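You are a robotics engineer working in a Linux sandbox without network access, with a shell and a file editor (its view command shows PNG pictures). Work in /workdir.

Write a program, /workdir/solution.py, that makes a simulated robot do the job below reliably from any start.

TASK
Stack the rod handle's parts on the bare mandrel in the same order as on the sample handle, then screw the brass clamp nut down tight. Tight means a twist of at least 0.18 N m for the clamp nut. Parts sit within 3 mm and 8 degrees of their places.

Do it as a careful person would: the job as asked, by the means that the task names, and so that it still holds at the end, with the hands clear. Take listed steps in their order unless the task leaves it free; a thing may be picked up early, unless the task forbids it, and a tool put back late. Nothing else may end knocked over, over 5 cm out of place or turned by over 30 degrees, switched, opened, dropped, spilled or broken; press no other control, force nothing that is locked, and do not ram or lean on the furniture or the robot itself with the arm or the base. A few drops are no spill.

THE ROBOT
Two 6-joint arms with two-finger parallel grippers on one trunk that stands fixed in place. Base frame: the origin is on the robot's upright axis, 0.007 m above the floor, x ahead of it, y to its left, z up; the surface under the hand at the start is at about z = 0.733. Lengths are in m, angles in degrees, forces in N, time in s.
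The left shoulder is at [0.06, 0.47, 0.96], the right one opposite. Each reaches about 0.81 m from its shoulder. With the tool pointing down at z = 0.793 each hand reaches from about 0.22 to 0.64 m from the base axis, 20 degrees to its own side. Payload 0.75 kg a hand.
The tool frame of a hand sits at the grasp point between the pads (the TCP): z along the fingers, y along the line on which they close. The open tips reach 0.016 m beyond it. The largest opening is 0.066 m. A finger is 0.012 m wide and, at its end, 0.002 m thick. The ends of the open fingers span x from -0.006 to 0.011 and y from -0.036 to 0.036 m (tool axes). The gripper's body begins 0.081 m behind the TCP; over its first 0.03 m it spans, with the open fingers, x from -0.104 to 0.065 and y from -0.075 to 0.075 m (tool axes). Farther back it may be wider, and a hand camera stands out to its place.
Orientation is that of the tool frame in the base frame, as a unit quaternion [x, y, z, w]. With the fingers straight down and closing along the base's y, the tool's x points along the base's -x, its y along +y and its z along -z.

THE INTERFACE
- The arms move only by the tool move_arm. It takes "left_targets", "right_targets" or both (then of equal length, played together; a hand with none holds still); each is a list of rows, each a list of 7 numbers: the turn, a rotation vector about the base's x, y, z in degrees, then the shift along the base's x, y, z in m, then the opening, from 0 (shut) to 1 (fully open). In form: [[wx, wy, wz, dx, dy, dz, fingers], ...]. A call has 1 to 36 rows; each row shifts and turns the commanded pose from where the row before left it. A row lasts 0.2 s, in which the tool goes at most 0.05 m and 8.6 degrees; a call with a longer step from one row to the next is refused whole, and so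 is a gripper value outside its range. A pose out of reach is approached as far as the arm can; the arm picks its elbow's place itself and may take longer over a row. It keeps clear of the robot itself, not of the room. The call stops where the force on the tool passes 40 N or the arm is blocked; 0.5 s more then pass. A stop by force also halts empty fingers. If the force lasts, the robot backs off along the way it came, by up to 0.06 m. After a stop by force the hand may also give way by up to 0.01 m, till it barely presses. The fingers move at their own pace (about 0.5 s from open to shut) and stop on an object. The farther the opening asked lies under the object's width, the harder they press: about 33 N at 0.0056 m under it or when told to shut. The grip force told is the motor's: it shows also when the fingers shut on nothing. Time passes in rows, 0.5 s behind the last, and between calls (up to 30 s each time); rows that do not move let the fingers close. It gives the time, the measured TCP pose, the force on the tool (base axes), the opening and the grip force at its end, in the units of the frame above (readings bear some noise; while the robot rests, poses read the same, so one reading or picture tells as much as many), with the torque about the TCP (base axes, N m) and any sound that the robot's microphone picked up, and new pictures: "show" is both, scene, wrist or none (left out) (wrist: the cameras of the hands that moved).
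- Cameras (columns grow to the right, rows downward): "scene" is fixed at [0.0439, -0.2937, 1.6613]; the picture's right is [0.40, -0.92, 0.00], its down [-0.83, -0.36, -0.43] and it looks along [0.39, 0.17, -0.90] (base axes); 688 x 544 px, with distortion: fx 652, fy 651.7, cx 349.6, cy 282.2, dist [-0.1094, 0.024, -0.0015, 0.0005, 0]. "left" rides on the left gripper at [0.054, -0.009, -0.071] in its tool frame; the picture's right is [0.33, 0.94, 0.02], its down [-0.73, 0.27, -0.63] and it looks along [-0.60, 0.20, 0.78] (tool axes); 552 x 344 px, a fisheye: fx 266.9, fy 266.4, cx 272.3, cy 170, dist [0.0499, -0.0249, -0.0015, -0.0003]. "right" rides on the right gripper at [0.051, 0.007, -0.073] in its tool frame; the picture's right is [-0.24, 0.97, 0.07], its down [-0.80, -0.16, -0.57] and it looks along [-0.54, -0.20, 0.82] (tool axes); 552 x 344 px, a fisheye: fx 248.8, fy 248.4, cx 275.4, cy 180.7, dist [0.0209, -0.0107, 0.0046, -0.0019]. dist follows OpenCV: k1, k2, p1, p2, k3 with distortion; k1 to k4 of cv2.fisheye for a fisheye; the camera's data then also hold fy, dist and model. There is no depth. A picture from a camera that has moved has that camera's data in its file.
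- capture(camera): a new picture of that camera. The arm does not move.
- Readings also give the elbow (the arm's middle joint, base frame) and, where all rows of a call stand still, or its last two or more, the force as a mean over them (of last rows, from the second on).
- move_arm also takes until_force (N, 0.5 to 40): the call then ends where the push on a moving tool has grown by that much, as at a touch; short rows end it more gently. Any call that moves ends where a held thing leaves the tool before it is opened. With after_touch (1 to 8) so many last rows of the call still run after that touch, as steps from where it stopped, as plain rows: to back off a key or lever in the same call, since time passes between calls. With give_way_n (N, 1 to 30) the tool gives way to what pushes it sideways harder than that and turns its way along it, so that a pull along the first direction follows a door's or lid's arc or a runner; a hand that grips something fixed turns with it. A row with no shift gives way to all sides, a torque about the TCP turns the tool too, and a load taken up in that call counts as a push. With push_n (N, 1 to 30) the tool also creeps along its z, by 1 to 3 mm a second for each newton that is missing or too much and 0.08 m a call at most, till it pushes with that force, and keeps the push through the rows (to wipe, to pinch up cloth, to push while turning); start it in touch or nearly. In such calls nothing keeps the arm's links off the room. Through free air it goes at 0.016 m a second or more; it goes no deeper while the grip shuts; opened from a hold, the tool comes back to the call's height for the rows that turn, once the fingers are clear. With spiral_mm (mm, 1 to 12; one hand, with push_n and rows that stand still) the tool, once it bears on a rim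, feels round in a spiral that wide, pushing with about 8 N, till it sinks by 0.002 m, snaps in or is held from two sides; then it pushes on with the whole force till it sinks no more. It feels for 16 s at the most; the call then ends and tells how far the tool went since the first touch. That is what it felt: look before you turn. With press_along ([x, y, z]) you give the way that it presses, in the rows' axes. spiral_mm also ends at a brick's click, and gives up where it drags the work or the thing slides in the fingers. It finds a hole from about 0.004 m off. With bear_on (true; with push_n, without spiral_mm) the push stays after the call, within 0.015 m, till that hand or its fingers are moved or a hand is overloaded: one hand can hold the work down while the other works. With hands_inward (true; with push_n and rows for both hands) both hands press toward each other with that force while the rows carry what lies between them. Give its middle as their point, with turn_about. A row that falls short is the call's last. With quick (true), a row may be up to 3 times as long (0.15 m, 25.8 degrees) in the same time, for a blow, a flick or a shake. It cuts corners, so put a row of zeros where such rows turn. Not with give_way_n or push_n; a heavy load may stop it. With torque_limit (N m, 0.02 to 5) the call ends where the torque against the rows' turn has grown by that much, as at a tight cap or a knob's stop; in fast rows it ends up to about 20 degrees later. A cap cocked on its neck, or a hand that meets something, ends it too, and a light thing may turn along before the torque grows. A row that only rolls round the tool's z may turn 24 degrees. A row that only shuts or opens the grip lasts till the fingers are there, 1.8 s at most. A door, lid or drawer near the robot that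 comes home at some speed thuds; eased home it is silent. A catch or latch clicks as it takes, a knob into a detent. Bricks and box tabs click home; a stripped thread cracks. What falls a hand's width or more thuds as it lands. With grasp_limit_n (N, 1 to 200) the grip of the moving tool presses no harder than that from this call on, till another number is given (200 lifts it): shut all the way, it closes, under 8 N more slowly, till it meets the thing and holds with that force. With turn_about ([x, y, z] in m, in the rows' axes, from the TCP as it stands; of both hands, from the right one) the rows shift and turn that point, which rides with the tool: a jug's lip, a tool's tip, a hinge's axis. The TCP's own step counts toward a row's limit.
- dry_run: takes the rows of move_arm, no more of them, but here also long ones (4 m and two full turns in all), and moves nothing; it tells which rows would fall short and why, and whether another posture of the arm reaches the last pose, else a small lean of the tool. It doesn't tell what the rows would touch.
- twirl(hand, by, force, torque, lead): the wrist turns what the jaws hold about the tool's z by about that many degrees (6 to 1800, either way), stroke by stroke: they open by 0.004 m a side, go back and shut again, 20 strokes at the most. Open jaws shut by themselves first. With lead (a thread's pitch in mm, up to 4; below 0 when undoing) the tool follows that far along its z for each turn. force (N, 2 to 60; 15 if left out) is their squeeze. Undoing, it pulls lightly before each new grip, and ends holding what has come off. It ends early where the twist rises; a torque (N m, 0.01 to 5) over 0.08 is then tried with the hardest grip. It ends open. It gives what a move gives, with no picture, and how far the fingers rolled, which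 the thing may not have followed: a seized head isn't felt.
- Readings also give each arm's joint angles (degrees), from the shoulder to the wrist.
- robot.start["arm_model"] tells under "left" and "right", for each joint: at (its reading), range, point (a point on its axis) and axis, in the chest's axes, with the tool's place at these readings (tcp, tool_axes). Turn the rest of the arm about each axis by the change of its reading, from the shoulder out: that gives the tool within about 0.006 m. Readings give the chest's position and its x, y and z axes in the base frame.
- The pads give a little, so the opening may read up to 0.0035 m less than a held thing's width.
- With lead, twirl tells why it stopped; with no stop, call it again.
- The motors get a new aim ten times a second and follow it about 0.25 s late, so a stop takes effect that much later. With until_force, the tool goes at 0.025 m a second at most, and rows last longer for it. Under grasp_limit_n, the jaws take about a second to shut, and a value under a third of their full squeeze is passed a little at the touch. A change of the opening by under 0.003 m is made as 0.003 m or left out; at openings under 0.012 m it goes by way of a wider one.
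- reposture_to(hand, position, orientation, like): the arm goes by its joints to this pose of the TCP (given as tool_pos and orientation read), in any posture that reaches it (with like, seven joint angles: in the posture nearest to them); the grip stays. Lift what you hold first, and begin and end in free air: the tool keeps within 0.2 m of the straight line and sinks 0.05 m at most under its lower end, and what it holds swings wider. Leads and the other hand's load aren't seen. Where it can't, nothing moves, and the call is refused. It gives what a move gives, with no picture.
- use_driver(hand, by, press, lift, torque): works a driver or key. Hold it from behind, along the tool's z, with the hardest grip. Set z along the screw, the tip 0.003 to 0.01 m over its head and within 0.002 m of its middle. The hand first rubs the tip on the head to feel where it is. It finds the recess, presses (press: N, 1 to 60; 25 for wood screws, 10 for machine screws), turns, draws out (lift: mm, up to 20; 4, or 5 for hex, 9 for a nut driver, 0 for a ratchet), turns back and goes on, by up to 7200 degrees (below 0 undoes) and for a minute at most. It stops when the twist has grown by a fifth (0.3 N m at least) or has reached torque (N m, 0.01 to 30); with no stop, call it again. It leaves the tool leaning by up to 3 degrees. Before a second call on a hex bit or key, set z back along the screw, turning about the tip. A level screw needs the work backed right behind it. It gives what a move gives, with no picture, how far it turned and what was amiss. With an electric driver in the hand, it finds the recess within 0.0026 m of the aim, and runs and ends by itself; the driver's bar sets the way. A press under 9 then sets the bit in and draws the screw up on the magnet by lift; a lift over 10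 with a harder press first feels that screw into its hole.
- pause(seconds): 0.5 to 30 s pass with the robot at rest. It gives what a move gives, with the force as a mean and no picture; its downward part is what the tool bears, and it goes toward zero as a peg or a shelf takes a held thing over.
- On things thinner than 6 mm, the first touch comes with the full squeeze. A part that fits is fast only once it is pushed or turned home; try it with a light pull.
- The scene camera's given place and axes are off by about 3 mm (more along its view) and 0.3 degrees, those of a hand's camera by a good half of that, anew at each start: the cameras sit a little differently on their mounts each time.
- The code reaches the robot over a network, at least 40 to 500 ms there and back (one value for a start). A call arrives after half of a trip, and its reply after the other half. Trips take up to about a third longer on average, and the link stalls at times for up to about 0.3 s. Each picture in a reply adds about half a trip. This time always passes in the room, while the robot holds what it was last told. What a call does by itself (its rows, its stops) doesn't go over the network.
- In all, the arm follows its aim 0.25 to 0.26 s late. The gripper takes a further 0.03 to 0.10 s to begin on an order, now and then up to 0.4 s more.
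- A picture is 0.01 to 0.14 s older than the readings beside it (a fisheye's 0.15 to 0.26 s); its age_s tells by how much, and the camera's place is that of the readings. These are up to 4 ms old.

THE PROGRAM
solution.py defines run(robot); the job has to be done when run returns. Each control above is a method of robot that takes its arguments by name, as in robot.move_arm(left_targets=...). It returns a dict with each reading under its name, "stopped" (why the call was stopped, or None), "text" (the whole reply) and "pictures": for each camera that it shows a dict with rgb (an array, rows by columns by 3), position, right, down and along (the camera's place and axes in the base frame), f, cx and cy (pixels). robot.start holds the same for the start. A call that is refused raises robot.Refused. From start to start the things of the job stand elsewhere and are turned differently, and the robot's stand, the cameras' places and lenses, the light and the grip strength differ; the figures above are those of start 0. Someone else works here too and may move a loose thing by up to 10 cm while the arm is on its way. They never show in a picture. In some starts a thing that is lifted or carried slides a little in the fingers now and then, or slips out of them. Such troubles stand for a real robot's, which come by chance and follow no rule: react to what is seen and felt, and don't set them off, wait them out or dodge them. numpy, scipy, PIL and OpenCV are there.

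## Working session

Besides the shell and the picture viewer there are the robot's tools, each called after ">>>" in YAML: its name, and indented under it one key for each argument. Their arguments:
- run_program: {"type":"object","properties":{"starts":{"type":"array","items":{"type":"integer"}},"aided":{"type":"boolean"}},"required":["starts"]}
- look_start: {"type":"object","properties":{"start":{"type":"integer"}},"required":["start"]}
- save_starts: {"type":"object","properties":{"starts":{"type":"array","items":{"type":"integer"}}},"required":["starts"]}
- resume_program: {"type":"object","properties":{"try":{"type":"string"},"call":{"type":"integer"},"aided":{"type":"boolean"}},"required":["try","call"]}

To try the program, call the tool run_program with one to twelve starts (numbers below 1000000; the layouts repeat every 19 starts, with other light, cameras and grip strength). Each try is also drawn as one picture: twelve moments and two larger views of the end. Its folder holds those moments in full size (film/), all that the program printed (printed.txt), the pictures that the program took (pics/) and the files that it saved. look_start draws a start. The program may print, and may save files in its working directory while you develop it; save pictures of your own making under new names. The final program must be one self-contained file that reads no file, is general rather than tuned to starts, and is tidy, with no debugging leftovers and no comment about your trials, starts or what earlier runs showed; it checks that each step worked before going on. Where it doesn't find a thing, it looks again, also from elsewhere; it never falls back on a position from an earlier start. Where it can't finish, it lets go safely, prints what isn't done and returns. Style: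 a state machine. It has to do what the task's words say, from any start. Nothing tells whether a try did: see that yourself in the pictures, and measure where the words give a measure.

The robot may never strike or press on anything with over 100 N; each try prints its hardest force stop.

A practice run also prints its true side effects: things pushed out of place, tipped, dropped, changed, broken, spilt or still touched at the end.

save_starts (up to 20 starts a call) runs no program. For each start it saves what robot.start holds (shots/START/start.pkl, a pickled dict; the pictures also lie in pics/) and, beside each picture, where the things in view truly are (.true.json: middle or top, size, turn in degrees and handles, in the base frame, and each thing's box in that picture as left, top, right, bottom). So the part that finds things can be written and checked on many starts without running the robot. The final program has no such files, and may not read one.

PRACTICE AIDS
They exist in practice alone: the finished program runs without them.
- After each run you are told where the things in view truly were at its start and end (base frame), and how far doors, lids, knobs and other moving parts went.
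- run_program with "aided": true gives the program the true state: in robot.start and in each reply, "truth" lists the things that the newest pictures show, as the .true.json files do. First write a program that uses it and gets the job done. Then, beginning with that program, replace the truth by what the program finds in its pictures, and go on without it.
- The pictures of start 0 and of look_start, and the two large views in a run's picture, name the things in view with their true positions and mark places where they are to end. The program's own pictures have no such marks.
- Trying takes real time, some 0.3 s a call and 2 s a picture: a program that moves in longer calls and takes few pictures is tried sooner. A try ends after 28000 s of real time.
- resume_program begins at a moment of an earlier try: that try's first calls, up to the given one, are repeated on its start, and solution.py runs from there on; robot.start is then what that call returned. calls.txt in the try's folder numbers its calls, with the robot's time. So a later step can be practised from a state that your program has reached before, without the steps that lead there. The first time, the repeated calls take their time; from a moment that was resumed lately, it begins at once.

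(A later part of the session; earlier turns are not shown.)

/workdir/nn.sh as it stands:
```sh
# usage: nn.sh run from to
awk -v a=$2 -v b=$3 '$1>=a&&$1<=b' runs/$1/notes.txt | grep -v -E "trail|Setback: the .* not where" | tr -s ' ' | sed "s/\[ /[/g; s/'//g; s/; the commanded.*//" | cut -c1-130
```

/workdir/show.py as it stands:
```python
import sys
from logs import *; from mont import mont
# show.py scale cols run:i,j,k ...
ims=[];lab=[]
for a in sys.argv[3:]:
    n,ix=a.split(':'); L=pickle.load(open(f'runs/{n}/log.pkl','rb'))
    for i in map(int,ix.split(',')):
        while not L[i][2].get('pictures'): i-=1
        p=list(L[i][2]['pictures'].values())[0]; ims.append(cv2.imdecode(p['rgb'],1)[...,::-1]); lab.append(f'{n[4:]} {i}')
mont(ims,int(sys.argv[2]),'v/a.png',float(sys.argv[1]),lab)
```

```bash
cd /workdir; sed -n 283,458p src/40_job.py
```

```text
        self.hover(tip, arm.level.T @ attitude(*self.way))
        leans, votes, looks = grid(np.zeros(3), 0.028, 0.0005), 0, []
        for swing in (0, -3, 6):
            if swing:
                spin = rot(2, np.radians(swing))
                arm.play(arm.trace([(SHOULDER[arm.side] + spin @ (arm.aim - SHOULDER[arm.side]), spin @ arm.aim_axes, 0.025)]), look=True)
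            view, edges = self.look(arm, tip)
            foot = self.find_foot(view, edges, tip)
            if foot is None:
                self.misses.append(("stand", self.stand))
                self.stand = None
                raise Setback("the stand is not where it was")
            score = edges.score("rod", foot + MANDREL * self.scale * UP, UP, leans.reshape(-1, 3))
            votes = votes + cv2.dilate(score.reshape(leans.shape[:2]), np.ones((7, 7)))
            looks.append((arm.pos, edges, foot))
        hands, eyes, feet = np.array([(hand, edges.view.pos, foot) for hand, edges, foot in looks]).swapaxes(0, 1)
        rod = MANDREL * self.scale * UP + leans.reshape(-1, 3)[cv2.blur(votes, (3, 3)).argmax()]
        tips = np.array([self.fit_tip(edges, foot + rod, 0.003, "rod") for _, edges, foot in looks])
        seen, level = np.array([eyes, tips, feet]) - hands, np.eye(3)
        for _ in range(3):
            eyes, tips, feet = hands + seen @ level.T
            self.tip = crossing(eyes, tips)
            self.table = self.tip[2] - MANDREL * self.scale
            feet = eyes + (feet - eyes) * (self.table - eyes[:, 2:]) / (feet - eyes)[:, 2:]
            level = swing_onto(unit(self.tip - feet.mean(0)), UP) @ level
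        self.plumb = arm.level = level @ arm.level
        self.way = self.posture(self.tip)
        note("tip", self.tip * 1000, "scale", round(self.scale, 3), "table", round(self.table, 4), np.degrees(rotvec(arm.level)), np.round(self.way), (tips - self.tip).ravel() * 1000)
        return self.rehearse

    def rehearse(self):
        """Go down to the tip with empty fingers, to learn how far the hand strays from its readings on that way."""
        arm, axes = self.worker, self.plumb.T @ attitude(*self.way)
        self.hover(self.tip, axes)
        view, edges = self.look(arm, self.tip)
        foot = self.find_foot(view, edges, self.tip)
        if foot is None:
            self.tip = None
            raise Setback("the stand is not where it was")
        self.tip = self.fit_tip(edges, self.tip, 0.004, "rod")
        self.rod = self.fit_tip(edges, self.tip, 0.0006) - view.sighted(foot, self.table)
        self.stand_to_tip = self.tip - self.stand
        self.soles = []  # how far below the fingertips held parts were felt to end
        arm.go(self.tip + READY * UP, axes)
        arm.go(self.tip + 0.002 * UP, look=True)
        self.stray = self.fit_tip(Edges(arm.view(), self.scale), self.tip, 0.0018, "rod") - self.tip
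        note("rehearse", self.tip * 1000, "rod", self.rod * 1000, "stray", self.stray * 1000)
        return self.survey

    # ------------------------------------------------------------ picking a part

    def choose(self):
        """Decide which part comes next, which hand takes it and how."""
        self.kind = self.order[len(self.stacked)]
        opening, options = 2 * self.size(self.kind)[1] + ROOM_TO_GRIP, []
        for foot in self.places(self.kind):
            merit, *rest = self.room.grasp(self.worker.side, foot, opening, [self.way[1]], tried=self.tried)
            options.append((merit + (1 if merit > (-0.008 if self.moved else 0.002) else 0.006), *rest, self.worker, foot))
            options += [(*self.room.grasp(arm.side, foot, opening, TILTS, tried=self.tried), arm, foot) for arm in self.arms.values()]
        if self.axis is not UP:
            options = [(*self.room.grasp(arm.side, self.chosen, opening, tilts, tried=self.tried, along=end * sign * self.axis), arm, self.chosen)
                       for arm in self.arms.values() for sign, tilts in RIGHTING for end in ((1,) if self.kind in SHINY else (1, -1))]
        if not options:
            return self.search
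        merit, gap, *self.grasp_way, arm, self.chosen = max(options, key=first)
        note(self.kind, arm.side, self.chosen[:2] * 1000, np.round(self.grasp_way), round((merit + 0.5) % 1 - 0.5, 3), round(gap, 3))
        if merit < -0.5 or gap < -0.012:
            self.misses.append((self.kind, self.chosen))
            raise Setback(f"the {self.kind} cannot be reached safely")
        self.take_turn(arm, opening)
        return self.examine if self.upset else self.approach

    def to_foot(self, axis):
        """The way from the table under the wanted part to its foot, when it rests with this axis."""
        height, radius = self.size(self.kind)
        return (height / 2 if abs(axis[2]) > 0.7 else radius) * UP - height / 2 * axis

    def find_fallen(self, arm, near, reach, axes):
        """Look for the wanted part resting with one of these axes. Returns the view, its place on the table and its axis."""
        view, edges = self.look(arm, near)
        shifts, fits = grid(np.zeros(3), reach, 0.001), []
        poses = [(*edges.slide(self.kind, near + self.to_foot(axis), axis, shifts), axis) for axis in axes]
        for _, foot, axis in sorted(poses, key=lambda pose: pose[0] + (abs(pose[2][2]) == 1))[-8:]:
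            foot, lean, agree = edges.follow(self.kind, foot, axis, 0.003)
            score = edges.score(self.kind, foot, lean, np.zeros((1, 3)))[0]
            fits.append((agree + score + 0.05 * (axis is UP), agree, foot - self.to_foot(lean), axis))
        _, agree, place, axis = max(fits, key=first)
        note("   lies", (place - arm.pos) * 1000, round((place[2] - self.table) * 1000), axis, round(agree, 2), np.round([fit[0] for fit in fits], 2).tolist())
        if not self.convincing(agree) or abs(place[2] - self.table) > 0.03:
            raise self.missed()
        return view, place, axis

    def go_over_part(self):
        self.hand.travel(self.chosen + max(0.12 * np.cos(np.radians(self.grasp_way[1])) ** 2, 0.08) * UP, self.grasp_way, self.ceiling, look=True)

    def examine(self):
        """See whether a part that may have fallen over stands, lies on its side or is upside down."""
        z, r = outline(self.kind, self.scale)
        axes = [UP, *unit(circle(24) + (r[-1] - r[0]) / z[-1] * UP)] + [-UP] * (self.kind in SHINY)
        self.go_over_part()
        place = self.find_fallen(self.hand, self.chosen, 0.035, axes)[1]
        self.hand.go(place + (z[-1] + 0.04) * UP, look=True)
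        self.upset, self.axis = False, self.find_fallen(self.hand, place, 0.016, axes)[2]
        return self.choose

    def grasp_point(self, arm, place):
        """Where the fingertips go so that the fingers lie across the part's middle."""
        middle = self.to_foot(self.axis) + self.size(self.kind)[0] / 2 * self.axis
        return place + rot(2, np.radians(arm.way[0])) @ [min(middle[2], 0.02) * np.tan(np.radians(arm.way[1])), -arm.middle, 0]

    def missed(self):
        self.misses.append((self.kind, self.chosen))
        return Setback(f"the {self.kind} is not where it was")

    def convincing(self, agree):
        """Whether this share of fitting edges is enough for the wanted part."""
        return agree > (0.38 if self.kind in SHINY else 0.52)

    def mistaken(self, view, foot):
        """Whether another kind of part, at the distance at which it looks as wide, explains the picture clearly better."""
        z, r = outline(self.kind, self.scale)
        sight, merit = (foot + z[-1] * UP - view.pos) / (r[-1] + r.max()), {}
        for kind in LOOSE:
            z, r = outline(kind, self.scale)
            foot = view.pos + sight * (r[-1] + r.max()) - z[-1] * UP
            merit[kind] = view.likeness(kind, foot[None], self.scale)[0] * np.exp(-((foot[2] - self.table) / 0.025) ** 2)
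        note("      kinds", {k[:4]: round(float(v), 2) for k, v in merit.items() if v > 0.2})
        return max(merit.values()) > max(merit[self.kind], 0.15) + 0.22

    def identify(self, arm, near, reach, rise):
        """Look for the wanted part near `near` and within `rise` of the table. Returns the view, its place and the seeming vertical."""
        if self.axis is not UP:
            return *self.find_fallen(arm, near, reach, [self.axis])[:2], UP
        view, edges = self.look(arm, near)
        found = view.search(self.kind, grid(near, reach, 0.002), self.scale, 0.1)
        for _, foot in sorted(found, key=lambda f: apart(f[1], near) - 0.05 * f[0]) + [(0, near)]:
            foot, axis, agree = edges.follow(self.kind, foot, UP, 0.008)
            like = view.likeness(self.kind, foot[None], self.scale)[0]
            note("   part", (foot - arm.pos) * 1000, "dz", round((foot[2] - self.table) * 1000), np.degrees(axis[:2]), round(agree, 2), round(like, 2))
            there = apart(view.sighted(foot, near[2]), near) < reach + 0.01 and abs(foot[2] - self.table) < rise
            if there and self.convincing(agree - 0.07) and agree + like > 0.8 and not self.mistaken(view, foot):
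                return view, foot, axis
        raise self.missed()

    def approach(self):
        """Come down over the part in steps, looking at it from each."""
        arm, height = self.hand, self.size(self.kind)[0]
        self.tried.append((self.chosen, self.grasp_way))
        self.upset = self.axis is not UP
        self.go_over_part()
        far = self.identify(arm, self.chosen, 0.034, 0.027)
        before = arm.pos
        arm.go(self.grasp_point(arm, far[1]) + (height + 0.025) * UP, look=True)
        view, foot, axis = self.identify(arm, far[1], 0.012, 0.017)
        moved = before - arm.pos
        upright = swing_onto(unit(moved), unit(moved + foot - far[0].sighted(far[1], foot[2]))) @ UP
        self.target, = arm.relevel(view, unit(upright * moved[2] + 4 * axis * height), foot)
        goal = self.grasp_point(arm, self.target) + 0.012 * UP
        arm.go(goal, arm.posed(goal, arm.way), via=[at_height(goal, arm.pos[2] - 0.008)])
        return self.grasp

    def grasp(self):
        """Set the open fingertips on the table on both sides of the part, and close them."""
        arm, radius, to_foot = self.hand, self.size(self.kind)[1], self.to_foot(self.axis)
        self.upset = True
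        for attempt in range(5):
            if attempt:
                goal = (goal if attempt > 1 else arm.pos) + 0.65 * (self.grasp_point(arm, self.target) - arm.pos)
                goal[2] = arm.pos[2] + 0.006
                arm.lift(0.015, rest=0)
                arm.go(goal, arm.posed(goal, arm.way))
            touched = arm.sink(self.target[2] - 0.015)
            view, table = arm.view(), arm.pos[2] - 0.006 * np.sin(np.radians(abs(arm.way[1])))
            foot, _, agree = Edges(view, self.scale).follow(self.kind, at_height(self.target, table) + to_foot, self.axis, 0.008)
            note("   touch", touched, round((table - self.target[2]) * 1000, 1), (foot - to_foot - self.target) * 1000, round(agree, 2))
            if not (touched and self.convincing(agree)) or np.ptp([foot[2] - to_foot[2], table, self.target[2]]) > 0.013:
```

```bash
cd /workdir; sh nn.sh 038_start37 268 305; echo; sh nn.sh 038_start38 234 260; cat src/25_fit.py
```

```text
268 Setback: sabotage
272 fallen [308. -250. 732.] 0.85
272 long cork right [314.3 -249.1] [89. 0.] 0.019 0.044
273 lies [-0.8 7.1 -127.8] 0 [0.4 -0.9 0. ] 0.88 [0.66, 1.35, 1.39, 1.33, 1.39, 1.37, 1.42, 0.63]
274 lies [-0.2 -1.5 -84.9] 2 [0.6 -0.8 0. ] 0.95 [0.7, 0.73, 1.5, 1.38, 1.42, 1.39, 1.43, 0.55]
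274 long cork right [314.3 -249.1] [125. 34.] 0.01 0.061
275 lies [4.1 0.1 -90.2] 0 [0.6 -0.8 0. ] 0.95 [1.54]
276 lies [4.8 -4.6 -74.7] -2 [0.6 -0.8 0. ] 0.66 [1.19]
282 touch True 3.3 [0.6 -2.5 4.4] 0.39
282 Setback: the fingers do not get round the long cork
286 fallen [484. -170. 732.] 0.11
286 long cork right [313.8 -247.9] [89. 0.] 0.019 0.043
287 lies [-0.4 3.4 -126.5] 0 [-0.4 0.9 0. ] 0.87 [0.71, 1.34, 1.35, 1.35, 1.37, 1.38, 1.38, 0.77]
288 lies [0.4 0.1 -87.4] 2 [0.6 -0.8 0. ] 0.95 [0.69, 1.44, 1.49, 1.33, 1.36, 1.36, 1.41, 0.63]
288 long cork right [313.8 -247.9] [-55. 0.] 0.009 0.042
289 lies [-0.7 3.2 -128.1] -2 [0.6 -0.8 0. ] 0.56 [1.01]
290 lies [-1.9 -1.5 -74.6] -1 [0.6 -0.8 0. ] 0.35 [0.55]
294 fallen [516. 226. 732.] 0.0
294 long cork left [352.6 170.9] [-28. 0.] 0.007 0.008
295 lies [-11.7 10.4 -147.2] -19 [0. 0. 1.] 0.88 [0.66, 0.76, 0.66, 0.68, 0.81, 0.76, 0.79, 1.56]
296 lies [2.7 2.1 -89.7] -21 [0. 0. 1.] 0.82 [0.52, 0.67, 0.64, 0.53, 0.53, 0.57, 0.6, 1.44]
296 long cork left [352.6 170.9] [-28. 0.] 0.007 0.008
297 part [-9.1 11.1 -146.9] dz -20 [1.2 -1.3] 0.87 0.74
297 kinds {long: 0.4, shor: 0.75}
297 part [24.6 -9.4 -118. ] dz 9 [-0.1 -0.1] 0.28 0.03
297 part [28.9 23.1 -119.1] dz 8 [-0.9 0.9] 0.23 0.04
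297 part [7.8 -1.3 -112.4] dz 15 [-2.3 1.7] 0.21 0.02
302 search 0.3 0.2 [(0.76, array([341.3, 190.7]))]
302 long cork left [341.3 190.7] [-141. 0.] 0.015 0.021
303 part [0.8 -3.8 -149.3] dz -20 [2.7 -1. ] 0.83 0.73
303 kinds {long: 0.38, shor: 0.73}
303 part [0.9 -3.8 -149.2] dz -20 [2.5 -1. ] 0.85 0.73
303 kinds {long: 0.38, shor: 0.74}

234 Setback: sabotage
238 fallen [386. -362. 736.8] 0.78
238 long cork right [394. -349.8] [50. 10.] 0.013 0.039
239 lies [1.2 -2.9 -125.2] 0 [0.1 -1. 0. ] 0.99 [0.67, 1.48, 1.53, 1.54, 1.58, 1.57, 1.61, 0.58]
240 lies [-0.6 -1.7 -85. ] -1 [0.4 -0.9 0. ] 0.98 [0.57, 1.44, 1.44, 1.55, 1.59, 1.49, 1.53, 0.6]
240 long cork right [394. -349.8] [-64. 20.] 0.007 0.039
241 lies [-17.6 7.7 -84.7] 32 [0.4 -0.9 0. ] 0.78 [1.21]
245 fallen [456. -212. 736.8] 0.0
245 long cork right [388. -373.2] [58. 10.] 0.013 0.054
246 lies [7.8 22. -125.3] 2 [0.4 -0.9 0. ] 0.87 [0.63, 1.35, 1.38, 1.44, 1.46, 1.39, 1.43, 0.69]
247 lies [1. -2.1 -83.8] 0 [0.1 -1. 0. ] 0.88 [0.57, 1.42, 1.44, 1.42, 1.47, 1.42, 1.5, 0.55]
247 long cork right [388. -373.2] [94. 46.] 0.01 0.092
248 lies [8.7 23. -98.1] -7 [0.1 -1. 0. ] 0.38 [0.65]
252 fallen [628. -204. 736.8] 0.0
252 long cork right [277.1 57.7] [170. 10.] 0.013 0.024
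254 lies [-3. 7.6 -134.9] -12 [0. 0. 1.] 0.87 [0.59, 0.86, 0.51, 0.72, 0.68, 0.6, 0.68, 1.56]
255 lies [2.9 1.4 -81.2] -11 [0. 0. 1.] 0.68 [0.55, 0.6, 0.53, 0.57, 0.54, 0.61, 0.61, 1.22]
255 long cork right [277.1 57.7] [170. 10.] 0.013 0.024
256 part [-7.2 10.8 -133.3] dz -13 [6.3 -3.9] 0.81 0.14
256 kinds {}
257 part [12. 0.4 -70. ] dz -12 [0.6 -2.1] 0.68 0.69
257 kinds {long: 0.55, shor: 0.79}
257 part [12.1 0.3 -69.9] dz -12 [0.5 -2. ] 0.68 0.69
257 kinds {long: 0.55, shor: 0.79}


# ---------------------------------------------------------------- exact poses from edges


class Edges:
    """The colour edges of a view, and the poses of turned things that fit them."""

    def __init__(self, view, scale):
        self.view, self.scale = view, scale
        self.phase = 0.0  # of the flutes
        rgb = cv2.GaussianBlur(view.rgb, (0, 0), 0.7)
        grey = rgb.mean(-1, keepdims=True)
        level = cv2.GaussianBlur(grey, (0, 0), 6)[..., None] + 40
        channels = np.concatenate([grey, 1.5 * cv2.GaussianBlur(rgb[..., ::2] - grey, (0, 0), 0.7)], -1)
        self.slopes = [cv2.Sobel(channels, cv2.CV_32F, *order, scale=1 / 8) / level for order in ((1, 0), (0, 1))]

    def contour(self, kind, foot, axis):
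        """Points and tangents of the edges that a thing shows to the camera, evenly spread over the picture."""
        z, r = outline(kind, self.scale)
        colours = [point[2] for point in OUTLINES[kind]]
        high = (self.view.pos - foot) @ axis
        x = unit(self.view.pos - foot - high * axis)
        far = (self.view.pos - foot) @ x
        limb = (r[:-1] + np.diff(r) / np.diff(z) * (high - z[:-1])) / far  # cosine at which each band turns away
        limbs, ring = np.r_[2 * np.sign(high - z[0]), limb, 2 * np.sign(z[-1] - high)], circle(96)
        arcs = [(ring, BORE * self.scale, z[-1] * (high > 0))] * (kind in LOOSE and not 0 < high < z[-1])
        if kind == NUT and high < 0:
            arcs += [(ring[ring[:, 0] > 0], NUT_HUB * self.scale, height) for height in (0.001, z[0])]
        for i in reversed(range(int(z[0] < 0), len(z))):
            below, above = ring[:, 0] > limbs[i], ring[:, 0] > limbs[i + 1]
            crease = colours[i] != colours[i - 1] or (i == len(z) - 1 and z[i] - z[i - 1] > 0.003)
            crease = crease or (i == 0 and high < 0 and z[1] - z[0] > 0.003)
            arcs.append((ring[(below != above) | (above & crease)], r[i], z[i]))
        points = [arc * radius + height * UP for arc, radius, height in arcs]
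        tangents = [np.cross(UP, arc) for arc, _, _ in arcs]
        for i in np.flatnonzero(abs(limb) < 1):
            at = np.arange(0.0005, z[i + 1] - z[i], 0.001)[:, None] / (z[i + 1] - z[i])
            for sign in (-1, 1):
                out = np.array([limb[i], sign * np.sqrt(1 - limb[i] ** 2), 0])
                a, b = out * r[i] + z[i] * UP, out * r[i + 1] + z[i + 1] * UP
                points.append(a + at * (b - a))
                tangents.append(0 * at + unit(b - a))
        points, tangents = np.concatenate(points), np.concatenate(tangents)
        sight = np.array([far, 0, high]) - points
        crossing = points[:, None] + sight[:, None] * ((z - points[:, 2:]) / sight[:, 2:])[..., None]
        seen = ~(((z - points[:, 2:]) * np.sign(sight[:, 2:]) > 0.001) & (apart(crossing, np.zeros(2)) < r - 0.0001)).any(1)
        if kind in FLUTED:
            rim = (points[:, 2] >= z[-2]) & (apart(points, np.zeros(2)) > 2 * BORE)
            seen &= ~rim | (tangents[:, 2] == 0)
            out = at_height(points, 0.0) * rim[:, None] * FLUTE_DEPTH
            wave = FLUTES * np.arctan2(points[:, 1:2], points[:, :1]) + self.phase
            points, tangents = points + out * np.cos(wave), tangents - out * np.sin(wave) * FLUTES / r[-1]
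        frame = np.array([x, np.cross(axis, x), axis])
        points, tangents = foot + points[seen] @ frame, tangents[seen] @ frame
        pixels = self.view.project(points)
        inside = ((pixels > 1) & (pixels < np.array(self.view.rgb.shape[1::-1]) - 2)).all(1, keepdims=True)
        even = np.unique(pixels // 2 * inside, axis=0, return_index=True)[1]
        return points[even], tangents[even]

    def across(self, points, tangents):
        """Pixels of edge points and the unit normals of the edges there."""
        pixels = self.view.project(points)
        along = unit(self.view.project(points + 1e-4 * tangents) - pixels)
        return pixels, along[..., ::-1] * [1, -1]

    def strength(self, pixels, normals):
        """How clear an edge with these normals is at these pixels, from 0 to 1."""
        dx, dy = (View.pick(slope, pixels) for slope in self.slopes)
        nx, ny = normals[..., :1], normals[..., 1:]
        slope = np.sqrt(np.maximum(((dx * nx + dy * ny) ** 2 - 2 * (dx * ny - dy * nx) ** 2).sum(-1), 0))
        return slope / (slope + 0.02)

    def nearest(self, pixels, normals, spread):
        """For each point the distance along its normal to the likeliest edge, and that edge's strength."""
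        steps = np.arange(-2.5 * spread - 1, 2.5 * spread + 1.1, 0.5)
        profile = self.strength(pixels[:, None] + steps[:, None] * normals[:, None], normals[:, None])
        profile = cv2.GaussianBlur(profile / (1 - profile), (5, 1), 1.0)
        before, here, after = profile[:, :-2], profile[:, 1:-1], profile[:, 2:]
        clear = here / (1 + here) * ((here >= before) & (here > after))
        best = np.arange(len(pixels)), (clear**2 * np.exp(-0.5 * (steps[1:-1] / spread) ** 2)).argmax(1)
        shift = 0.25 * (after - before)[best] / np.maximum(2 * here - before - after, 1e-6)[best]
        return steps[1:-1][best[1]] + np.clip(shift, -0.25, 0.25), clear[best]

    def score(self, kind, foot, axis, shifts):
        """For each shift of a thing: how much of its contour lies on edges while its top face stays plain."""
        points, tangents = self.contour(kind, foot, axis)
        normals = self.across(points, tangents)[1]
        z, r = outline(kind, self.scale)
        inner = BORE * self.scale * (kind in LOOSE)
        face = foot + z[-1] * axis + circle(8)[:, :2] @ sideways(axis) * (inner + r[-1]) * 0.48
        streaks = self.across(face, axis)[1]
        return np.concatenate([(self.strength(self.view.project(points + batch), normals) ** 2).mean(-1)
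                               - 0.3 * (self.strength(self.view.project(face + batch), streaks) ** 2).mean(-1)
                               for batch in np.array_split(shifts[:, None], len(shifts) // 500 + 1)])

    def slide(self, kind, foot, axis, shifts):
        """The best of these shifts of a thing: its score and its foot."""
        shifts = shifts.reshape(-1, 3)
        score = self.score(kind, foot, axis, shifts)
        return float(score.max()), foot + shifts[score.argmax()]

    def fit(self, kind, foot, axis, lean, rise=0.1, spreads=(3, 3, 2, 2, 1.4, 1, 1, 1)):
        """Refine a pose that is known to `lean` (radians) and `rise` (m): foot, axis, share of edges that agree."""
        first_foot, first_axis = foot, axis
        prior = np.diag(np.array([0.1, 0.1, rise, lean, lean]) ** -2.0)
        for spread in spreads:
            points, tangents = self.contour(kind, foot, axis)
            pixels, normals = self.across(points, tangents)
            gap, clear = self.nearest(pixels, normals, spread)
            sides = sideways(axis)
            moves = [*np.eye(3), *(np.cross(np.cross(axis, side), points - foot) for side in sides)]
            slopes = np.array([((self.view.project(points + 1e-5 * move) - pixels) * normals).sum(-1) for move in moves]).T / 1e-5
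            pull, step = prior @ np.concatenate([first_foot - foot, sides @ (first_axis - axis)]), np.zeros(5)
            for width in (1.0, 0.6, 0.4):
                weight = clear**2 / (1 + ((gap - slopes @ step) / (width * spread)) ** 2)
                step = np.linalg.solve(slopes.T * weight @ slopes + prior, slopes.T @ (weight * gap) + pull)
            foot, axis = foot + step[:3], unit(axis + step[3:] @ sides)
        return foot, axis, float(np.mean((abs(gap - slopes @ step) < 1) & (clear > 0.4)))

    def follow(self, kind, foot, axis, reach):
        """Find a thing again within `reach` of where it is expected."""
        tried = []
        for nearer in (0, 0.05, -0.05):
            start, slid = foot + nearer * (self.view.pos - foot), []
            for self.phase in np.arange(10 if kind in FLUTED else 1) * np.pi / 5:
                slid.append((*self.slide(kind, start, axis, grid(np.zeros(3), reach, 0.0005)), self.phase))
            _, start, self.phase = max(slid, key=first)
            tried.append(self.fit(kind, start, axis, lean=0.05))
            if tried[-1][2] > 0.65:
                break
        return max(tried, key=itemgetter(2))
```

```bash
cd /workdir; python show.py 0.8 3 038_start37:275,276,282,289,290 038_start38:241,248,240; cat src/28_arm.py src/30_room.py
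```

```text
# ---------------------------------------------------------------- arms
# A hand's position is that of the point midway between its fingertips.

SHOULDER = {"left": np.array([0.06, 0.47, 0.96]), "right": np.array([0.06, -0.47, 0.96])}
UPPER_ARM, FOREARM, HAND, ELBOW_SET = 0.30585, 0.3, 0.2157, np.radians(11.23)
TOOL_IN_WRIST = np.array([[0, 0, 1.0], [0, 1, 0], [-1, 0, 0]])
JOINT_PLAY = np.radians([0.28, 2.4, 0.8, 0.25, 0.4, 0.4])  # command travel that friction swallows
REACH = 0.596  # of the wrist from the shoulder, with the elbow still bent a little
WRIST_BEND = np.radians(118)
FINGERTIP = 0.016  # beyond the TCP
WIDEST = 0.066


def forward(side, q):
    """Hand position and tool axes for joint angles."""
    swing = rot(2, q[..., 0])
    upper = swing @ rot(1, q[..., 1] + ELBOW_SET)
    fore = swing @ rot(1, q[..., 1] + q[..., 2] - np.pi / 2)
    hand = fore @ rot(0, q[..., 3]) @ rot(1, q[..., 4]) @ rot(0, q[..., 5])
    pos = SHOULDER[side] + UPPER_ARM * upper[..., 2] + FOREARM * fore[..., 0] + HAND * hand[..., 0]
    return pos, hand @ TOOL_IN_WRIST


def inverse(side, pos, axes):
    """Elbow-up joint angles for hand poses."""
    wrist = pos - HAND * axes[..., 2] - SHOULDER[side]
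    swing = np.arctan2(wrist[..., 1], wrist[..., 0])
    cos_bend = ((wrist**2).sum(-1) - UPPER_ARM**2 - FOREARM**2) / (2 * UPPER_ARM * FOREARM)
    bend = np.arccos(np.clip(cos_bend, -1, 1))
    lean = np.arctan2(np.hypot(wrist[..., 0], wrist[..., 1]), wrist[..., 2])
    lean = lean - np.arctan2(FOREARM * np.sin(bend), UPPER_ARM + FOREARM * np.cos(bend))
    fore = rot(2, swing) @ rot(1, lean + bend - np.pi / 2)
    m = np.swapaxes(fore, -1, -2) @ axes @ TOOL_IN_WRIST.T
    return np.stack([swing, lean - ELBOW_SET, bend + ELBOW_SET,
                     np.arctan2(m[..., 1, 0], -m[..., 2, 0]),
                     np.arccos(np.clip(m[..., 0, 0], -1, 1)),
                     np.arctan2(m[..., 0, 1], m[..., 0, 2])], -1)


def stretch(side, pos, axes):
    """The wrist's distance from the shoulder."""
    return np.linalg.norm(pos - HAND * axes[..., 2] - SHOULDER[side], axis=-1)


def within_reach(side, pos, axes):
    """The tool axes, leaned outwards as far as it takes for the arm to reach `pos` and the wrist to bend."""
    out = pos - SHOULDER[side]
    far, pivot = np.linalg.norm(out), unit(np.cross(axes[:, 2], out))
    allowed = np.arccos(np.clip((far**2 + HAND**2 - REACH**2) / (2 * far * HAND), -1, 1))
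    axes = turn(pivot * max(np.arccos(axes[:, 2] @ out / far) - allowed, 0)) @ axes
    while inverse(side, pos, axes)[4] > WRIST_BEND:
        axes = turn(pivot * 0.005) @ axes
    return axes


def swung(side, pos, axes, rise):
    """A pose raised by turning the shoulder alone, which needs no more reach."""
    q = inverse(side, pos, axes)
    q[1] -= rise / apart(pos, SHOULDER[side])
    return forward(side, q)


def bearing(side, pos):
    return np.degrees(np.arctan2(*(pos - SHOULDER[side])[1::-1]))


class Setback(Exception):
    """A step did not work."""


class Halted(Setback):
    """The robot ended a move early."""


class Arm:
    """One arm: follows its commanded pose and allows for the friction in its joints."""

    def __init__(self, robot, side):
        self.robot, self.side = robot, side
        self.read(robot.start)
        self.aim, self.aim_axes = self.pos + FINGERTIP * (DOWN - self.axes)[:, 2], DOWN
        self.eye = (robot.start["pictures"][side]["position"] - self.pos) @ self.axes
        self.way = np.zeros(2)  # heading and tilt
        self.level = np.eye(3)  # turns directions as they are read into true ones
        self.middle = 0.0  # the tool y at which the camera sees the jaws meet
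        self.opening = WIDEST
        self.slack = np.zeros(6)

    @property
    def holding(self):
        return self.opening == 0 and self.width > 0.004

    def read(self, reply):
        side = self.side
        self.reply = reply
        self.axes = Rotation.from_quat(reply[f"{side}_orientation"]).as_matrix()
        self.pos = np.array(reply[f"{side}_tool_pos"]) + FINGERTIP * self.axes[:, 2]
        self.width = reply[f"{side}_grip_width"]
        self.push = reply.get(f"{side}_mean force", reply[f"{side}_force"])[2]
        self.twist = -self.axes[:, 2] @ reply[f"{side}_moment"]
        mirror = np.array([-1, 1, 1, -1, 1, -1]) if side == "left" else 1
        self.q = np.radians(np.delete(reply[f"{side}_joint angles"], 2)) * mirror

    def view(self):
        return View(self.reply["pictures"][self.side]).swing(self.level, self.pos)

    def relevel(self, view, upright, *points):
        """Learn that what `view` shows as `upright` is plumb. Corrects the view and returns the corrected points."""
        rotation = swing_onto(upright, UP)
        self.level = rotation @ self.level
        view.swing(rotation, self.pos)
        return [self.pos + rotation @ (point - self.pos) for point in points]

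    def posed(self, pos, way):
        """The axes to command at `pos` for a true heading and tilt."""
        return within_reach(self.side, pos, self.level.T @ attitude(*way))

    def trace(self, poses):
        """The commanded poses, one for each row, that lead through `poses`."""
        pos, axes, out = self.aim, self.aim_axes, []
        for goal, goal_axes, step in poses:
            spin = rotvec(goal_axes @ axes.T)
            n = int(max(1, np.ceil(np.linalg.norm(goal - pos) / step), np.ceil(np.degrees(np.linalg.norm(spin)) / 8)))
            out += [(pos + (goal - pos) * k / n, turn(spin * k / n) @ axes) for k in range(1, n + 1)]
            pos, axes = goal, goal_axes
        return out

    def foresee(self, rows):
        """Where the hand will come to rest after these rows, and the slack left in each joint."""
        aims = inverse(self.side, np.array([self.aim] + [r[0] for r in rows]),
                       np.array([self.aim_axes] + [r[1] for r in rows]))
        slack = self.slack
        for change in np.diff(aims, axis=0):
            slack = np.clip(slack + change, -JOINT_PLAY / 2, JOINT_PLAY / 2)
        q = self.q + aims[-1] - aims[0] - (slack - self.slack)
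        return self.pos + forward(self.side, q)[0] - forward(self.side, self.q)[0], slack

    def play(self, rows, look=False, rest=2, **options):
        """Send rows to the robot, followed by `rest` rows in which the arm settles."""
        self.slack = self.foresee(rows)[1]
        rows = rows + [rows[-1]] * rest
        while rows:
            batch, rows = rows[:36], rows[36:]
            targets = [np.r_[np.degrees(rotvec(axes @ last_axes.T)), pos - last - FINGERTIP * (axes - last_axes)[:, 2], self.opening / WIDEST].tolist()
                       for (last, last_axes), (pos, axes) in zip([(self.aim, self.aim_axes), *batch], batch)]
            shown = {"show": "wrist"} if look and not rows else {}
            self.read(self.robot.move_arm(**{f"{self.side}_targets": targets}, **shown, **options))
            self.aim, self.aim_axes = batch[-1]
            if self.reply["stopped"] or "out of reach" in self.reply["text"]:
                self.aim, self.aim_axes, self.slack = self.pos, self.axes, np.zeros(6)
                self.way = way_of(self.level @ self.axes, bearing(self.side, self.pos))
                raise Halted(self.reply["stopped"] or "out of reach")

    def go(self, goal, axes=None, via=(), **options):
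        """Move so that the reading, not merely the command, ends at `goal` and `axes`."""
        axes = self.aim_axes if axes is None else axes @ self.axes.T @ self.aim_axes
        via = [(self.aim + point - self.pos, axes, 0.025) for point in via]
        aim = self.aim + goal - self.pos
        for _ in range(16):
            rows = self.trace([*via, (aim, axes, 0.02)])
            miss = goal - self.foresee(rows)[0]
            if np.linalg.norm(miss) < 3e-5:
                break
            aim = aim + np.clip(0.8 * miss, -0.004, 0.004)
        self.play(rows, **options)

    def travel(self, goal, way, ceiling, then=(), **options):
        """Rise to `ceiling`, cross over while turning to `way`, and come down on `goal`."""
        start, end = at_height(self.aim, max(ceiling, self.aim[2])), at_height(goal, max(ceiling, goal[2]))
        corners = [np.append(self.aim, self.way), np.append(start, self.way), np.append(end, way), np.append(goal, way)]
        poses = []
        for a, b in zip(corners, corners[1:]):
            count = int(np.ceil(max(np.linalg.norm((b - a)[:3]) / 0.04, np.linalg.norm((b - a)[3:]) / 7)))
            poses += [(p[:3], self.posed(p[:3], p[3:]), 0.045) for p in np.linspace(a, b, count + 1)[1:]]
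        self.way = np.array(way, float)
        self.play(self.trace([*poses, *then] or [(self.aim, self.aim_axes, 1)]), **options)

    def lift(self, height, **options):
        """Rise straight up. The shoulder takes up its play first, or the wrist would sweep the fingers sideways."""
        play = (self.slack[1] + JOINT_PLAY[1] / 2) * apart(self.aim, SHOULDER[self.side])
        pos, axes = swung(self.side, self.aim, self.aim_axes, play)
        steps = [pos + z * UP for z in np.linspace(0, height, 4)]
        self.play(self.trace([(p, within_reach(self.side, p, axes), 0.03) for p in steps]), **options)

    def press(self, level, strain=0.03, step=0.002):
        """Feel the way straight down to `level`. Returns whether something stopped the hand."""
        lowest, free, lost = self.pos[2], min(self.push, 5), 0.0
        while self.pos[2] > level:
            self.play([swung(self.side, self.aim, self.aim_axes, -step) if lost else (self.aim - step * UP, self.aim_axes)], rest=1)
            lost = lost + step if self.pos[2] > lowest - 0.001 else 0.0
            if lost >= strain or self.push > max(free, 3) + (4 if lost else 8):
                return True
            if not lost:
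                lowest, free = self.pos[2], min(self.push, free + 1)
        return False

    def shrug(self, rise, **options):
        self.play([swung(self.side, self.aim, self.aim_axes, rise)], **options)

    def sink(self, level, strain=0.03):
        """Like `press`, but ease off from what stops the hand, and take a picture."""
        stopped = self.press(level, strain)
        self.shrug(0.007 * stopped, look=True)
        return stopped

    def roll(self, to, step=20, **options):
        """Turn the last joint alone, to `to` degrees."""
        angle = to - np.degrees(inverse(self.side, self.aim, self.aim_axes)[5])
        steps = np.linspace(0, np.radians(angle), int(abs(angle) // step) + 2)[1:]
        self.play([(self.aim, self.aim_axes @ rot(2, part)) for part in steps], **options)

    def half_turn(self, to, **options):
        """Roll half a turn. Where other joints stir with it, the commanded axis lies elsewhere than thought."""
        before = self.q
        self.roll(to, **options)
        tcp = self.aim - FINGERTIP * self.aim_axes[:, 2]
        leaned = self.aim_axes @ turn(1e-4 * np.eye(3))
        q = inverse(self.side, tcp + FINGERTIP * leaned[..., 2], leaned)
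        lean = np.linalg.lstsq((q[:2] - q[2])[:, 2:5].T / 1e-4, (self.q - before)[2:5], rcond=None)[0]
        self.aim_axes = self.aim_axes @ turn([*lean / 2, 0])
        self.aim = tcp + FINGERTIP * self.aim_axes[:, 2]
        note("   sync", np.degrees(lean / 2), np.degrees(self.q - before)[:5])

    def sidle(self, shift=(0, 0), twist=0.0, **options):
        """Shift the TCP sideways and turn it clockwise about the vertical, with shoulder and elbow at rest."""
        joints = [0, 3, 4, 5]
        pos, axes = forward(self.side, self.q + 1e-4 * np.eye(7, 6)[joints + [6]])
        tcp, spin = pos - FINGERTIP * axes[..., 2], rotvec(axes[:4] @ axes[4].T) @ self.level.T
        slopes = np.c_[(tcp[:4] - tcp[4])[:, :2], -spin[:, 2], spin @ at_height(self.pos - SHOULDER[self.side], 0.0)] / 1e-4
        change = np.linalg.solve(slopes.T, [*shift[:2], np.radians(twist), 0])
        play = (np.sign(change) * JOINT_PLAY[joints] / 2 - self.slack[joints]) * (abs(change) > JOINT_PLAY[joints] / 4)
        q = inverse(self.side, self.aim, self.aim_axes)
        q[joints] += change + 0.6 * play
        self.play(self.trace([(*forward(self.side, q), 0.005)]), **options)

    def settle(self, level):
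        """Creep up or down till the hand is near this height."""
        for _ in range(22):
            if abs(level - self.pos[2]) < 0.0016:
                break
            self.shrug(0.003 * np.sign(level - self.pos[2]), rest=0)

    def stay(self, **options):
        self.play([(self.aim, self.aim_axes)], **options)

    def grip(self, opening, **options):
        self.opening = float(opening)
        self.stay(**options)

    def bear_down(self, push):
        """Creep down till the hand feels this push from below."""
        for _ in range(12):
            if self.push < push:
                note("   bear", self.push)
                self.shrug(-0.003, rest=0)

    def let_go(self, opening):
        """Open the fingers once they no longer pull upwards."""
        if self.holding:
            self.bear_down(-2.5)
        self.grip(opening, rest=0)


# ---------------------------------------------------------------- free space

SHELF_FRONT, SHELF_TOP = 0.178, 0.836  # the robot's own shelf, which overhangs the table
BENCH, BENCH_REACH = np.array([0.39, 0.0, 0.0]), (0.3, 0.5)
CELL, LAYER = 0.004, 0.015


def hand_balls(opening):
    """Spheres (x, y, z, radius) in the tool frame that cover the hand; the first six are its fingertips."""
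    half = opening * 500
    finger = [(0, 1, 10, 6), (1, 3, -2, 8), (2, 7, -18, 12), (2, 14, -38, 18), (0, 20, -62, 24)]
    balls = [(x, side * (half + y), z, r) for x, y, z, r in finger for side in (-1, 1)]
    balls += [(x, y, -92, 20) for x in (-12, 12) for y in (-58, -30, 30, 58)]
    balls += [(0, 0, -105, 34), (0, 0, -140, 36), (0, 0, -190, 42), (52, 0, -84, 17), (-93, 0, -118, 33), (-50, 0, -125, 26)]
    return np.array(balls) / 1000 - [0, 0, FINGERTIP, 0]


def comfortable(side, pos, axes):
    q = np.degrees(inverse(side, pos, axes))
    near = np.linalg.norm(pos - HAND * axes[..., 2] - SHOULDER[side], axis=-1) < REACH - 0.014
    return near & (q[..., 1] < 66) & (abs(q[..., 3]) < 75) & (q[..., 4] > 20) & (q[..., 4] < 117) & (abs(q[..., 5]) < 160)


class Room:
    """What stands in the hand's way: known upright cylinders, and whatever else hides the table."""

    def __init__(self, view, table, posts):
        self.table = table
        self.posts = np.array(posts)  # x, y, radius, top
        self.cells = grid(BENCH + table * UP, BENCH_REACH, CELL)
        bare, bench = view.bare.copy(), np.zeros_like(view.bare)
        cv2.fillConvexPoly(bench, cv2.convexHull(cv2.findNonZero(bare)), 1)
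        self.elbow_room = distance_transform_edt(view.pick(bare, view.project(self.cells)) > 0, CELL)
        for x, y, radius, top in self.posts:
            view.cover(bare, np.array([x, y, table]), radius + 0.009, top - table)
        columns = self.cells[:, :, None] + np.arange(6)[:, None] * LAYER * UP
        solid = np.logical_and.accumulate(view.pick(bare, view.project(columns)) == 0, axis=2)
        solid[view.pick(bench, view.project(self.cells)) == 0] = False
        self.clutter = distance_transform_edt(~np.pad(solid, ((0, 0), (0, 0), (0, 6))), (CELL, CELL, LAYER))

    def safety(self, side, pos, axes, opening, target):
        """For tool poses: the gap to the known things other than `target`, and the gap to the clutter."""
        balls = hand_balls(opening)
        centres = pos[..., None, :] + balls[:, :3] @ np.swapaxes(axes, -1, -2)
        q = inverse(side, pos, axes)
        forearm = (rot(2, q[..., 0]) @ rot(1, q[..., 1] + q[..., 2] - np.pi / 2))[..., None, :, 0]
        wrist = (pos - HAND * axes[..., 2])[..., None, :]
        centres = np.concatenate([centres, wrist - forearm * np.arange(0.04, 0.25, 0.04)[:, None]], -2)
        radii = np.concatenate([balls[:, 3], np.full(6, 0.036)])
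        posts = self.posts[(apart(self.posts, target) > 0.018) | (self.posts[:, 3] > self.table + 0.1)]
        beside = np.concatenate([apart(centres[..., None, :], posts) - posts[:, 2], centres[..., :1] - SHELF_FRONT], -1)
        over = centres[..., 2:] - np.append(posts[:, 3], SHELF_TOP)
        gap = np.hypot(np.maximum(beside, 0), np.maximum(over, 0)) + np.minimum(np.maximum(beside, over), 0)
        gap = gap.min(-1) - radii
        gap[..., :6] *= 2  # the fingertips are guided more closely than the rest
        index = np.round((centres - self.cells[0, 0]) / (CELL, CELL, LAYER)).astype(int)
        index = np.clip(index, 0, np.array(self.clutter.shape) - 1)
        return gap.min(-1), (self.clutter[tuple(np.moveaxis(index, -1, 0))] - radii).min(-1)

    def grasp(self, side, foot, opening, tilts, short=0.0, tried=(), along=UP):
        """The best way for this hand to bring its fingertips to `foot`, or `short` of it: (merit, gap, heading, tilt).

        Unless `along` is upright, the hand has to head that way.
        """
        ways = [(bearing(side, foot) + swing, tilt) for swing in range(-150, 151, 6) for tilt in tilts]
        axes = np.array([attitude(*way) for way in ways])
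        ahead = rot(2, np.radians(ways)[:, 0])[..., 0]
        pos = foot - short * ahead
        gap, loose = self.safety(side, pos, axes, opening, foot)
        swing, tilt = (np.array(ways) - [bearing(side, foot), 0]).T
        merit = np.minimum(gap, 0.03) + np.minimum(gap, 0) + 0.5 * (np.clip(loose, -0.02, 0.03) - 0.03) - 2e-5 * abs(swing) - 1.5e-4 * abs(tilt - tilts[0])
        merit -= 0.004 * (tilt < 0)
        for place, way in tried:
            merit -= 0.012 * (apart(place, foot) < 0.02) * np.exp(-2 * ((axes - attitude(*way)) ** 2).sum((1, 2)))
        merit[~comfortable(side, pos, axes) | (ahead @ along < 0.997 * np.hypot(*along[:2]))] = -1
        best = merit.argmax()
        return merit[best], gap[best], *ways[best]

    def free_spot(self, giver, taker, opening, giver_tilt, taker_tilt):
        """A roomy place on the table that suits both hands, and the giving hand's way there."""
        spots, room = self.cells[::5, ::5].reshape(-1, 3), self.elbow_room[::5, ::5].ravel()
        options = []
        for spot, free in zip(spots[room > 0.025], room[room > 0.025]):
            if max(apart(spot, SHOULDER[giver]), apart(spot, SHOULDER[taker])) < 0.7:
                merit, _, *way = self.grasp(giver, spot, opening, [giver_tilt])
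                beyond = spot + 0.02 * unit(at_height(spot - SHOULDER[taker], 0.0))  # where the part may just as well come to stand
                merit = min(merit, *(self.grasp(taker, place, opening, [taker_tilt])[0] for place in (spot, beyond)), 0.02)
                options.append((merit + 0.5 * min(free, 0.05) - 0.01 * apart(spot, SHOULDER[taker]) - 0.05 * max(abs(spot[1]) - 0.15, 0), spot, way))
        return max(options, key=first)[1:]
```

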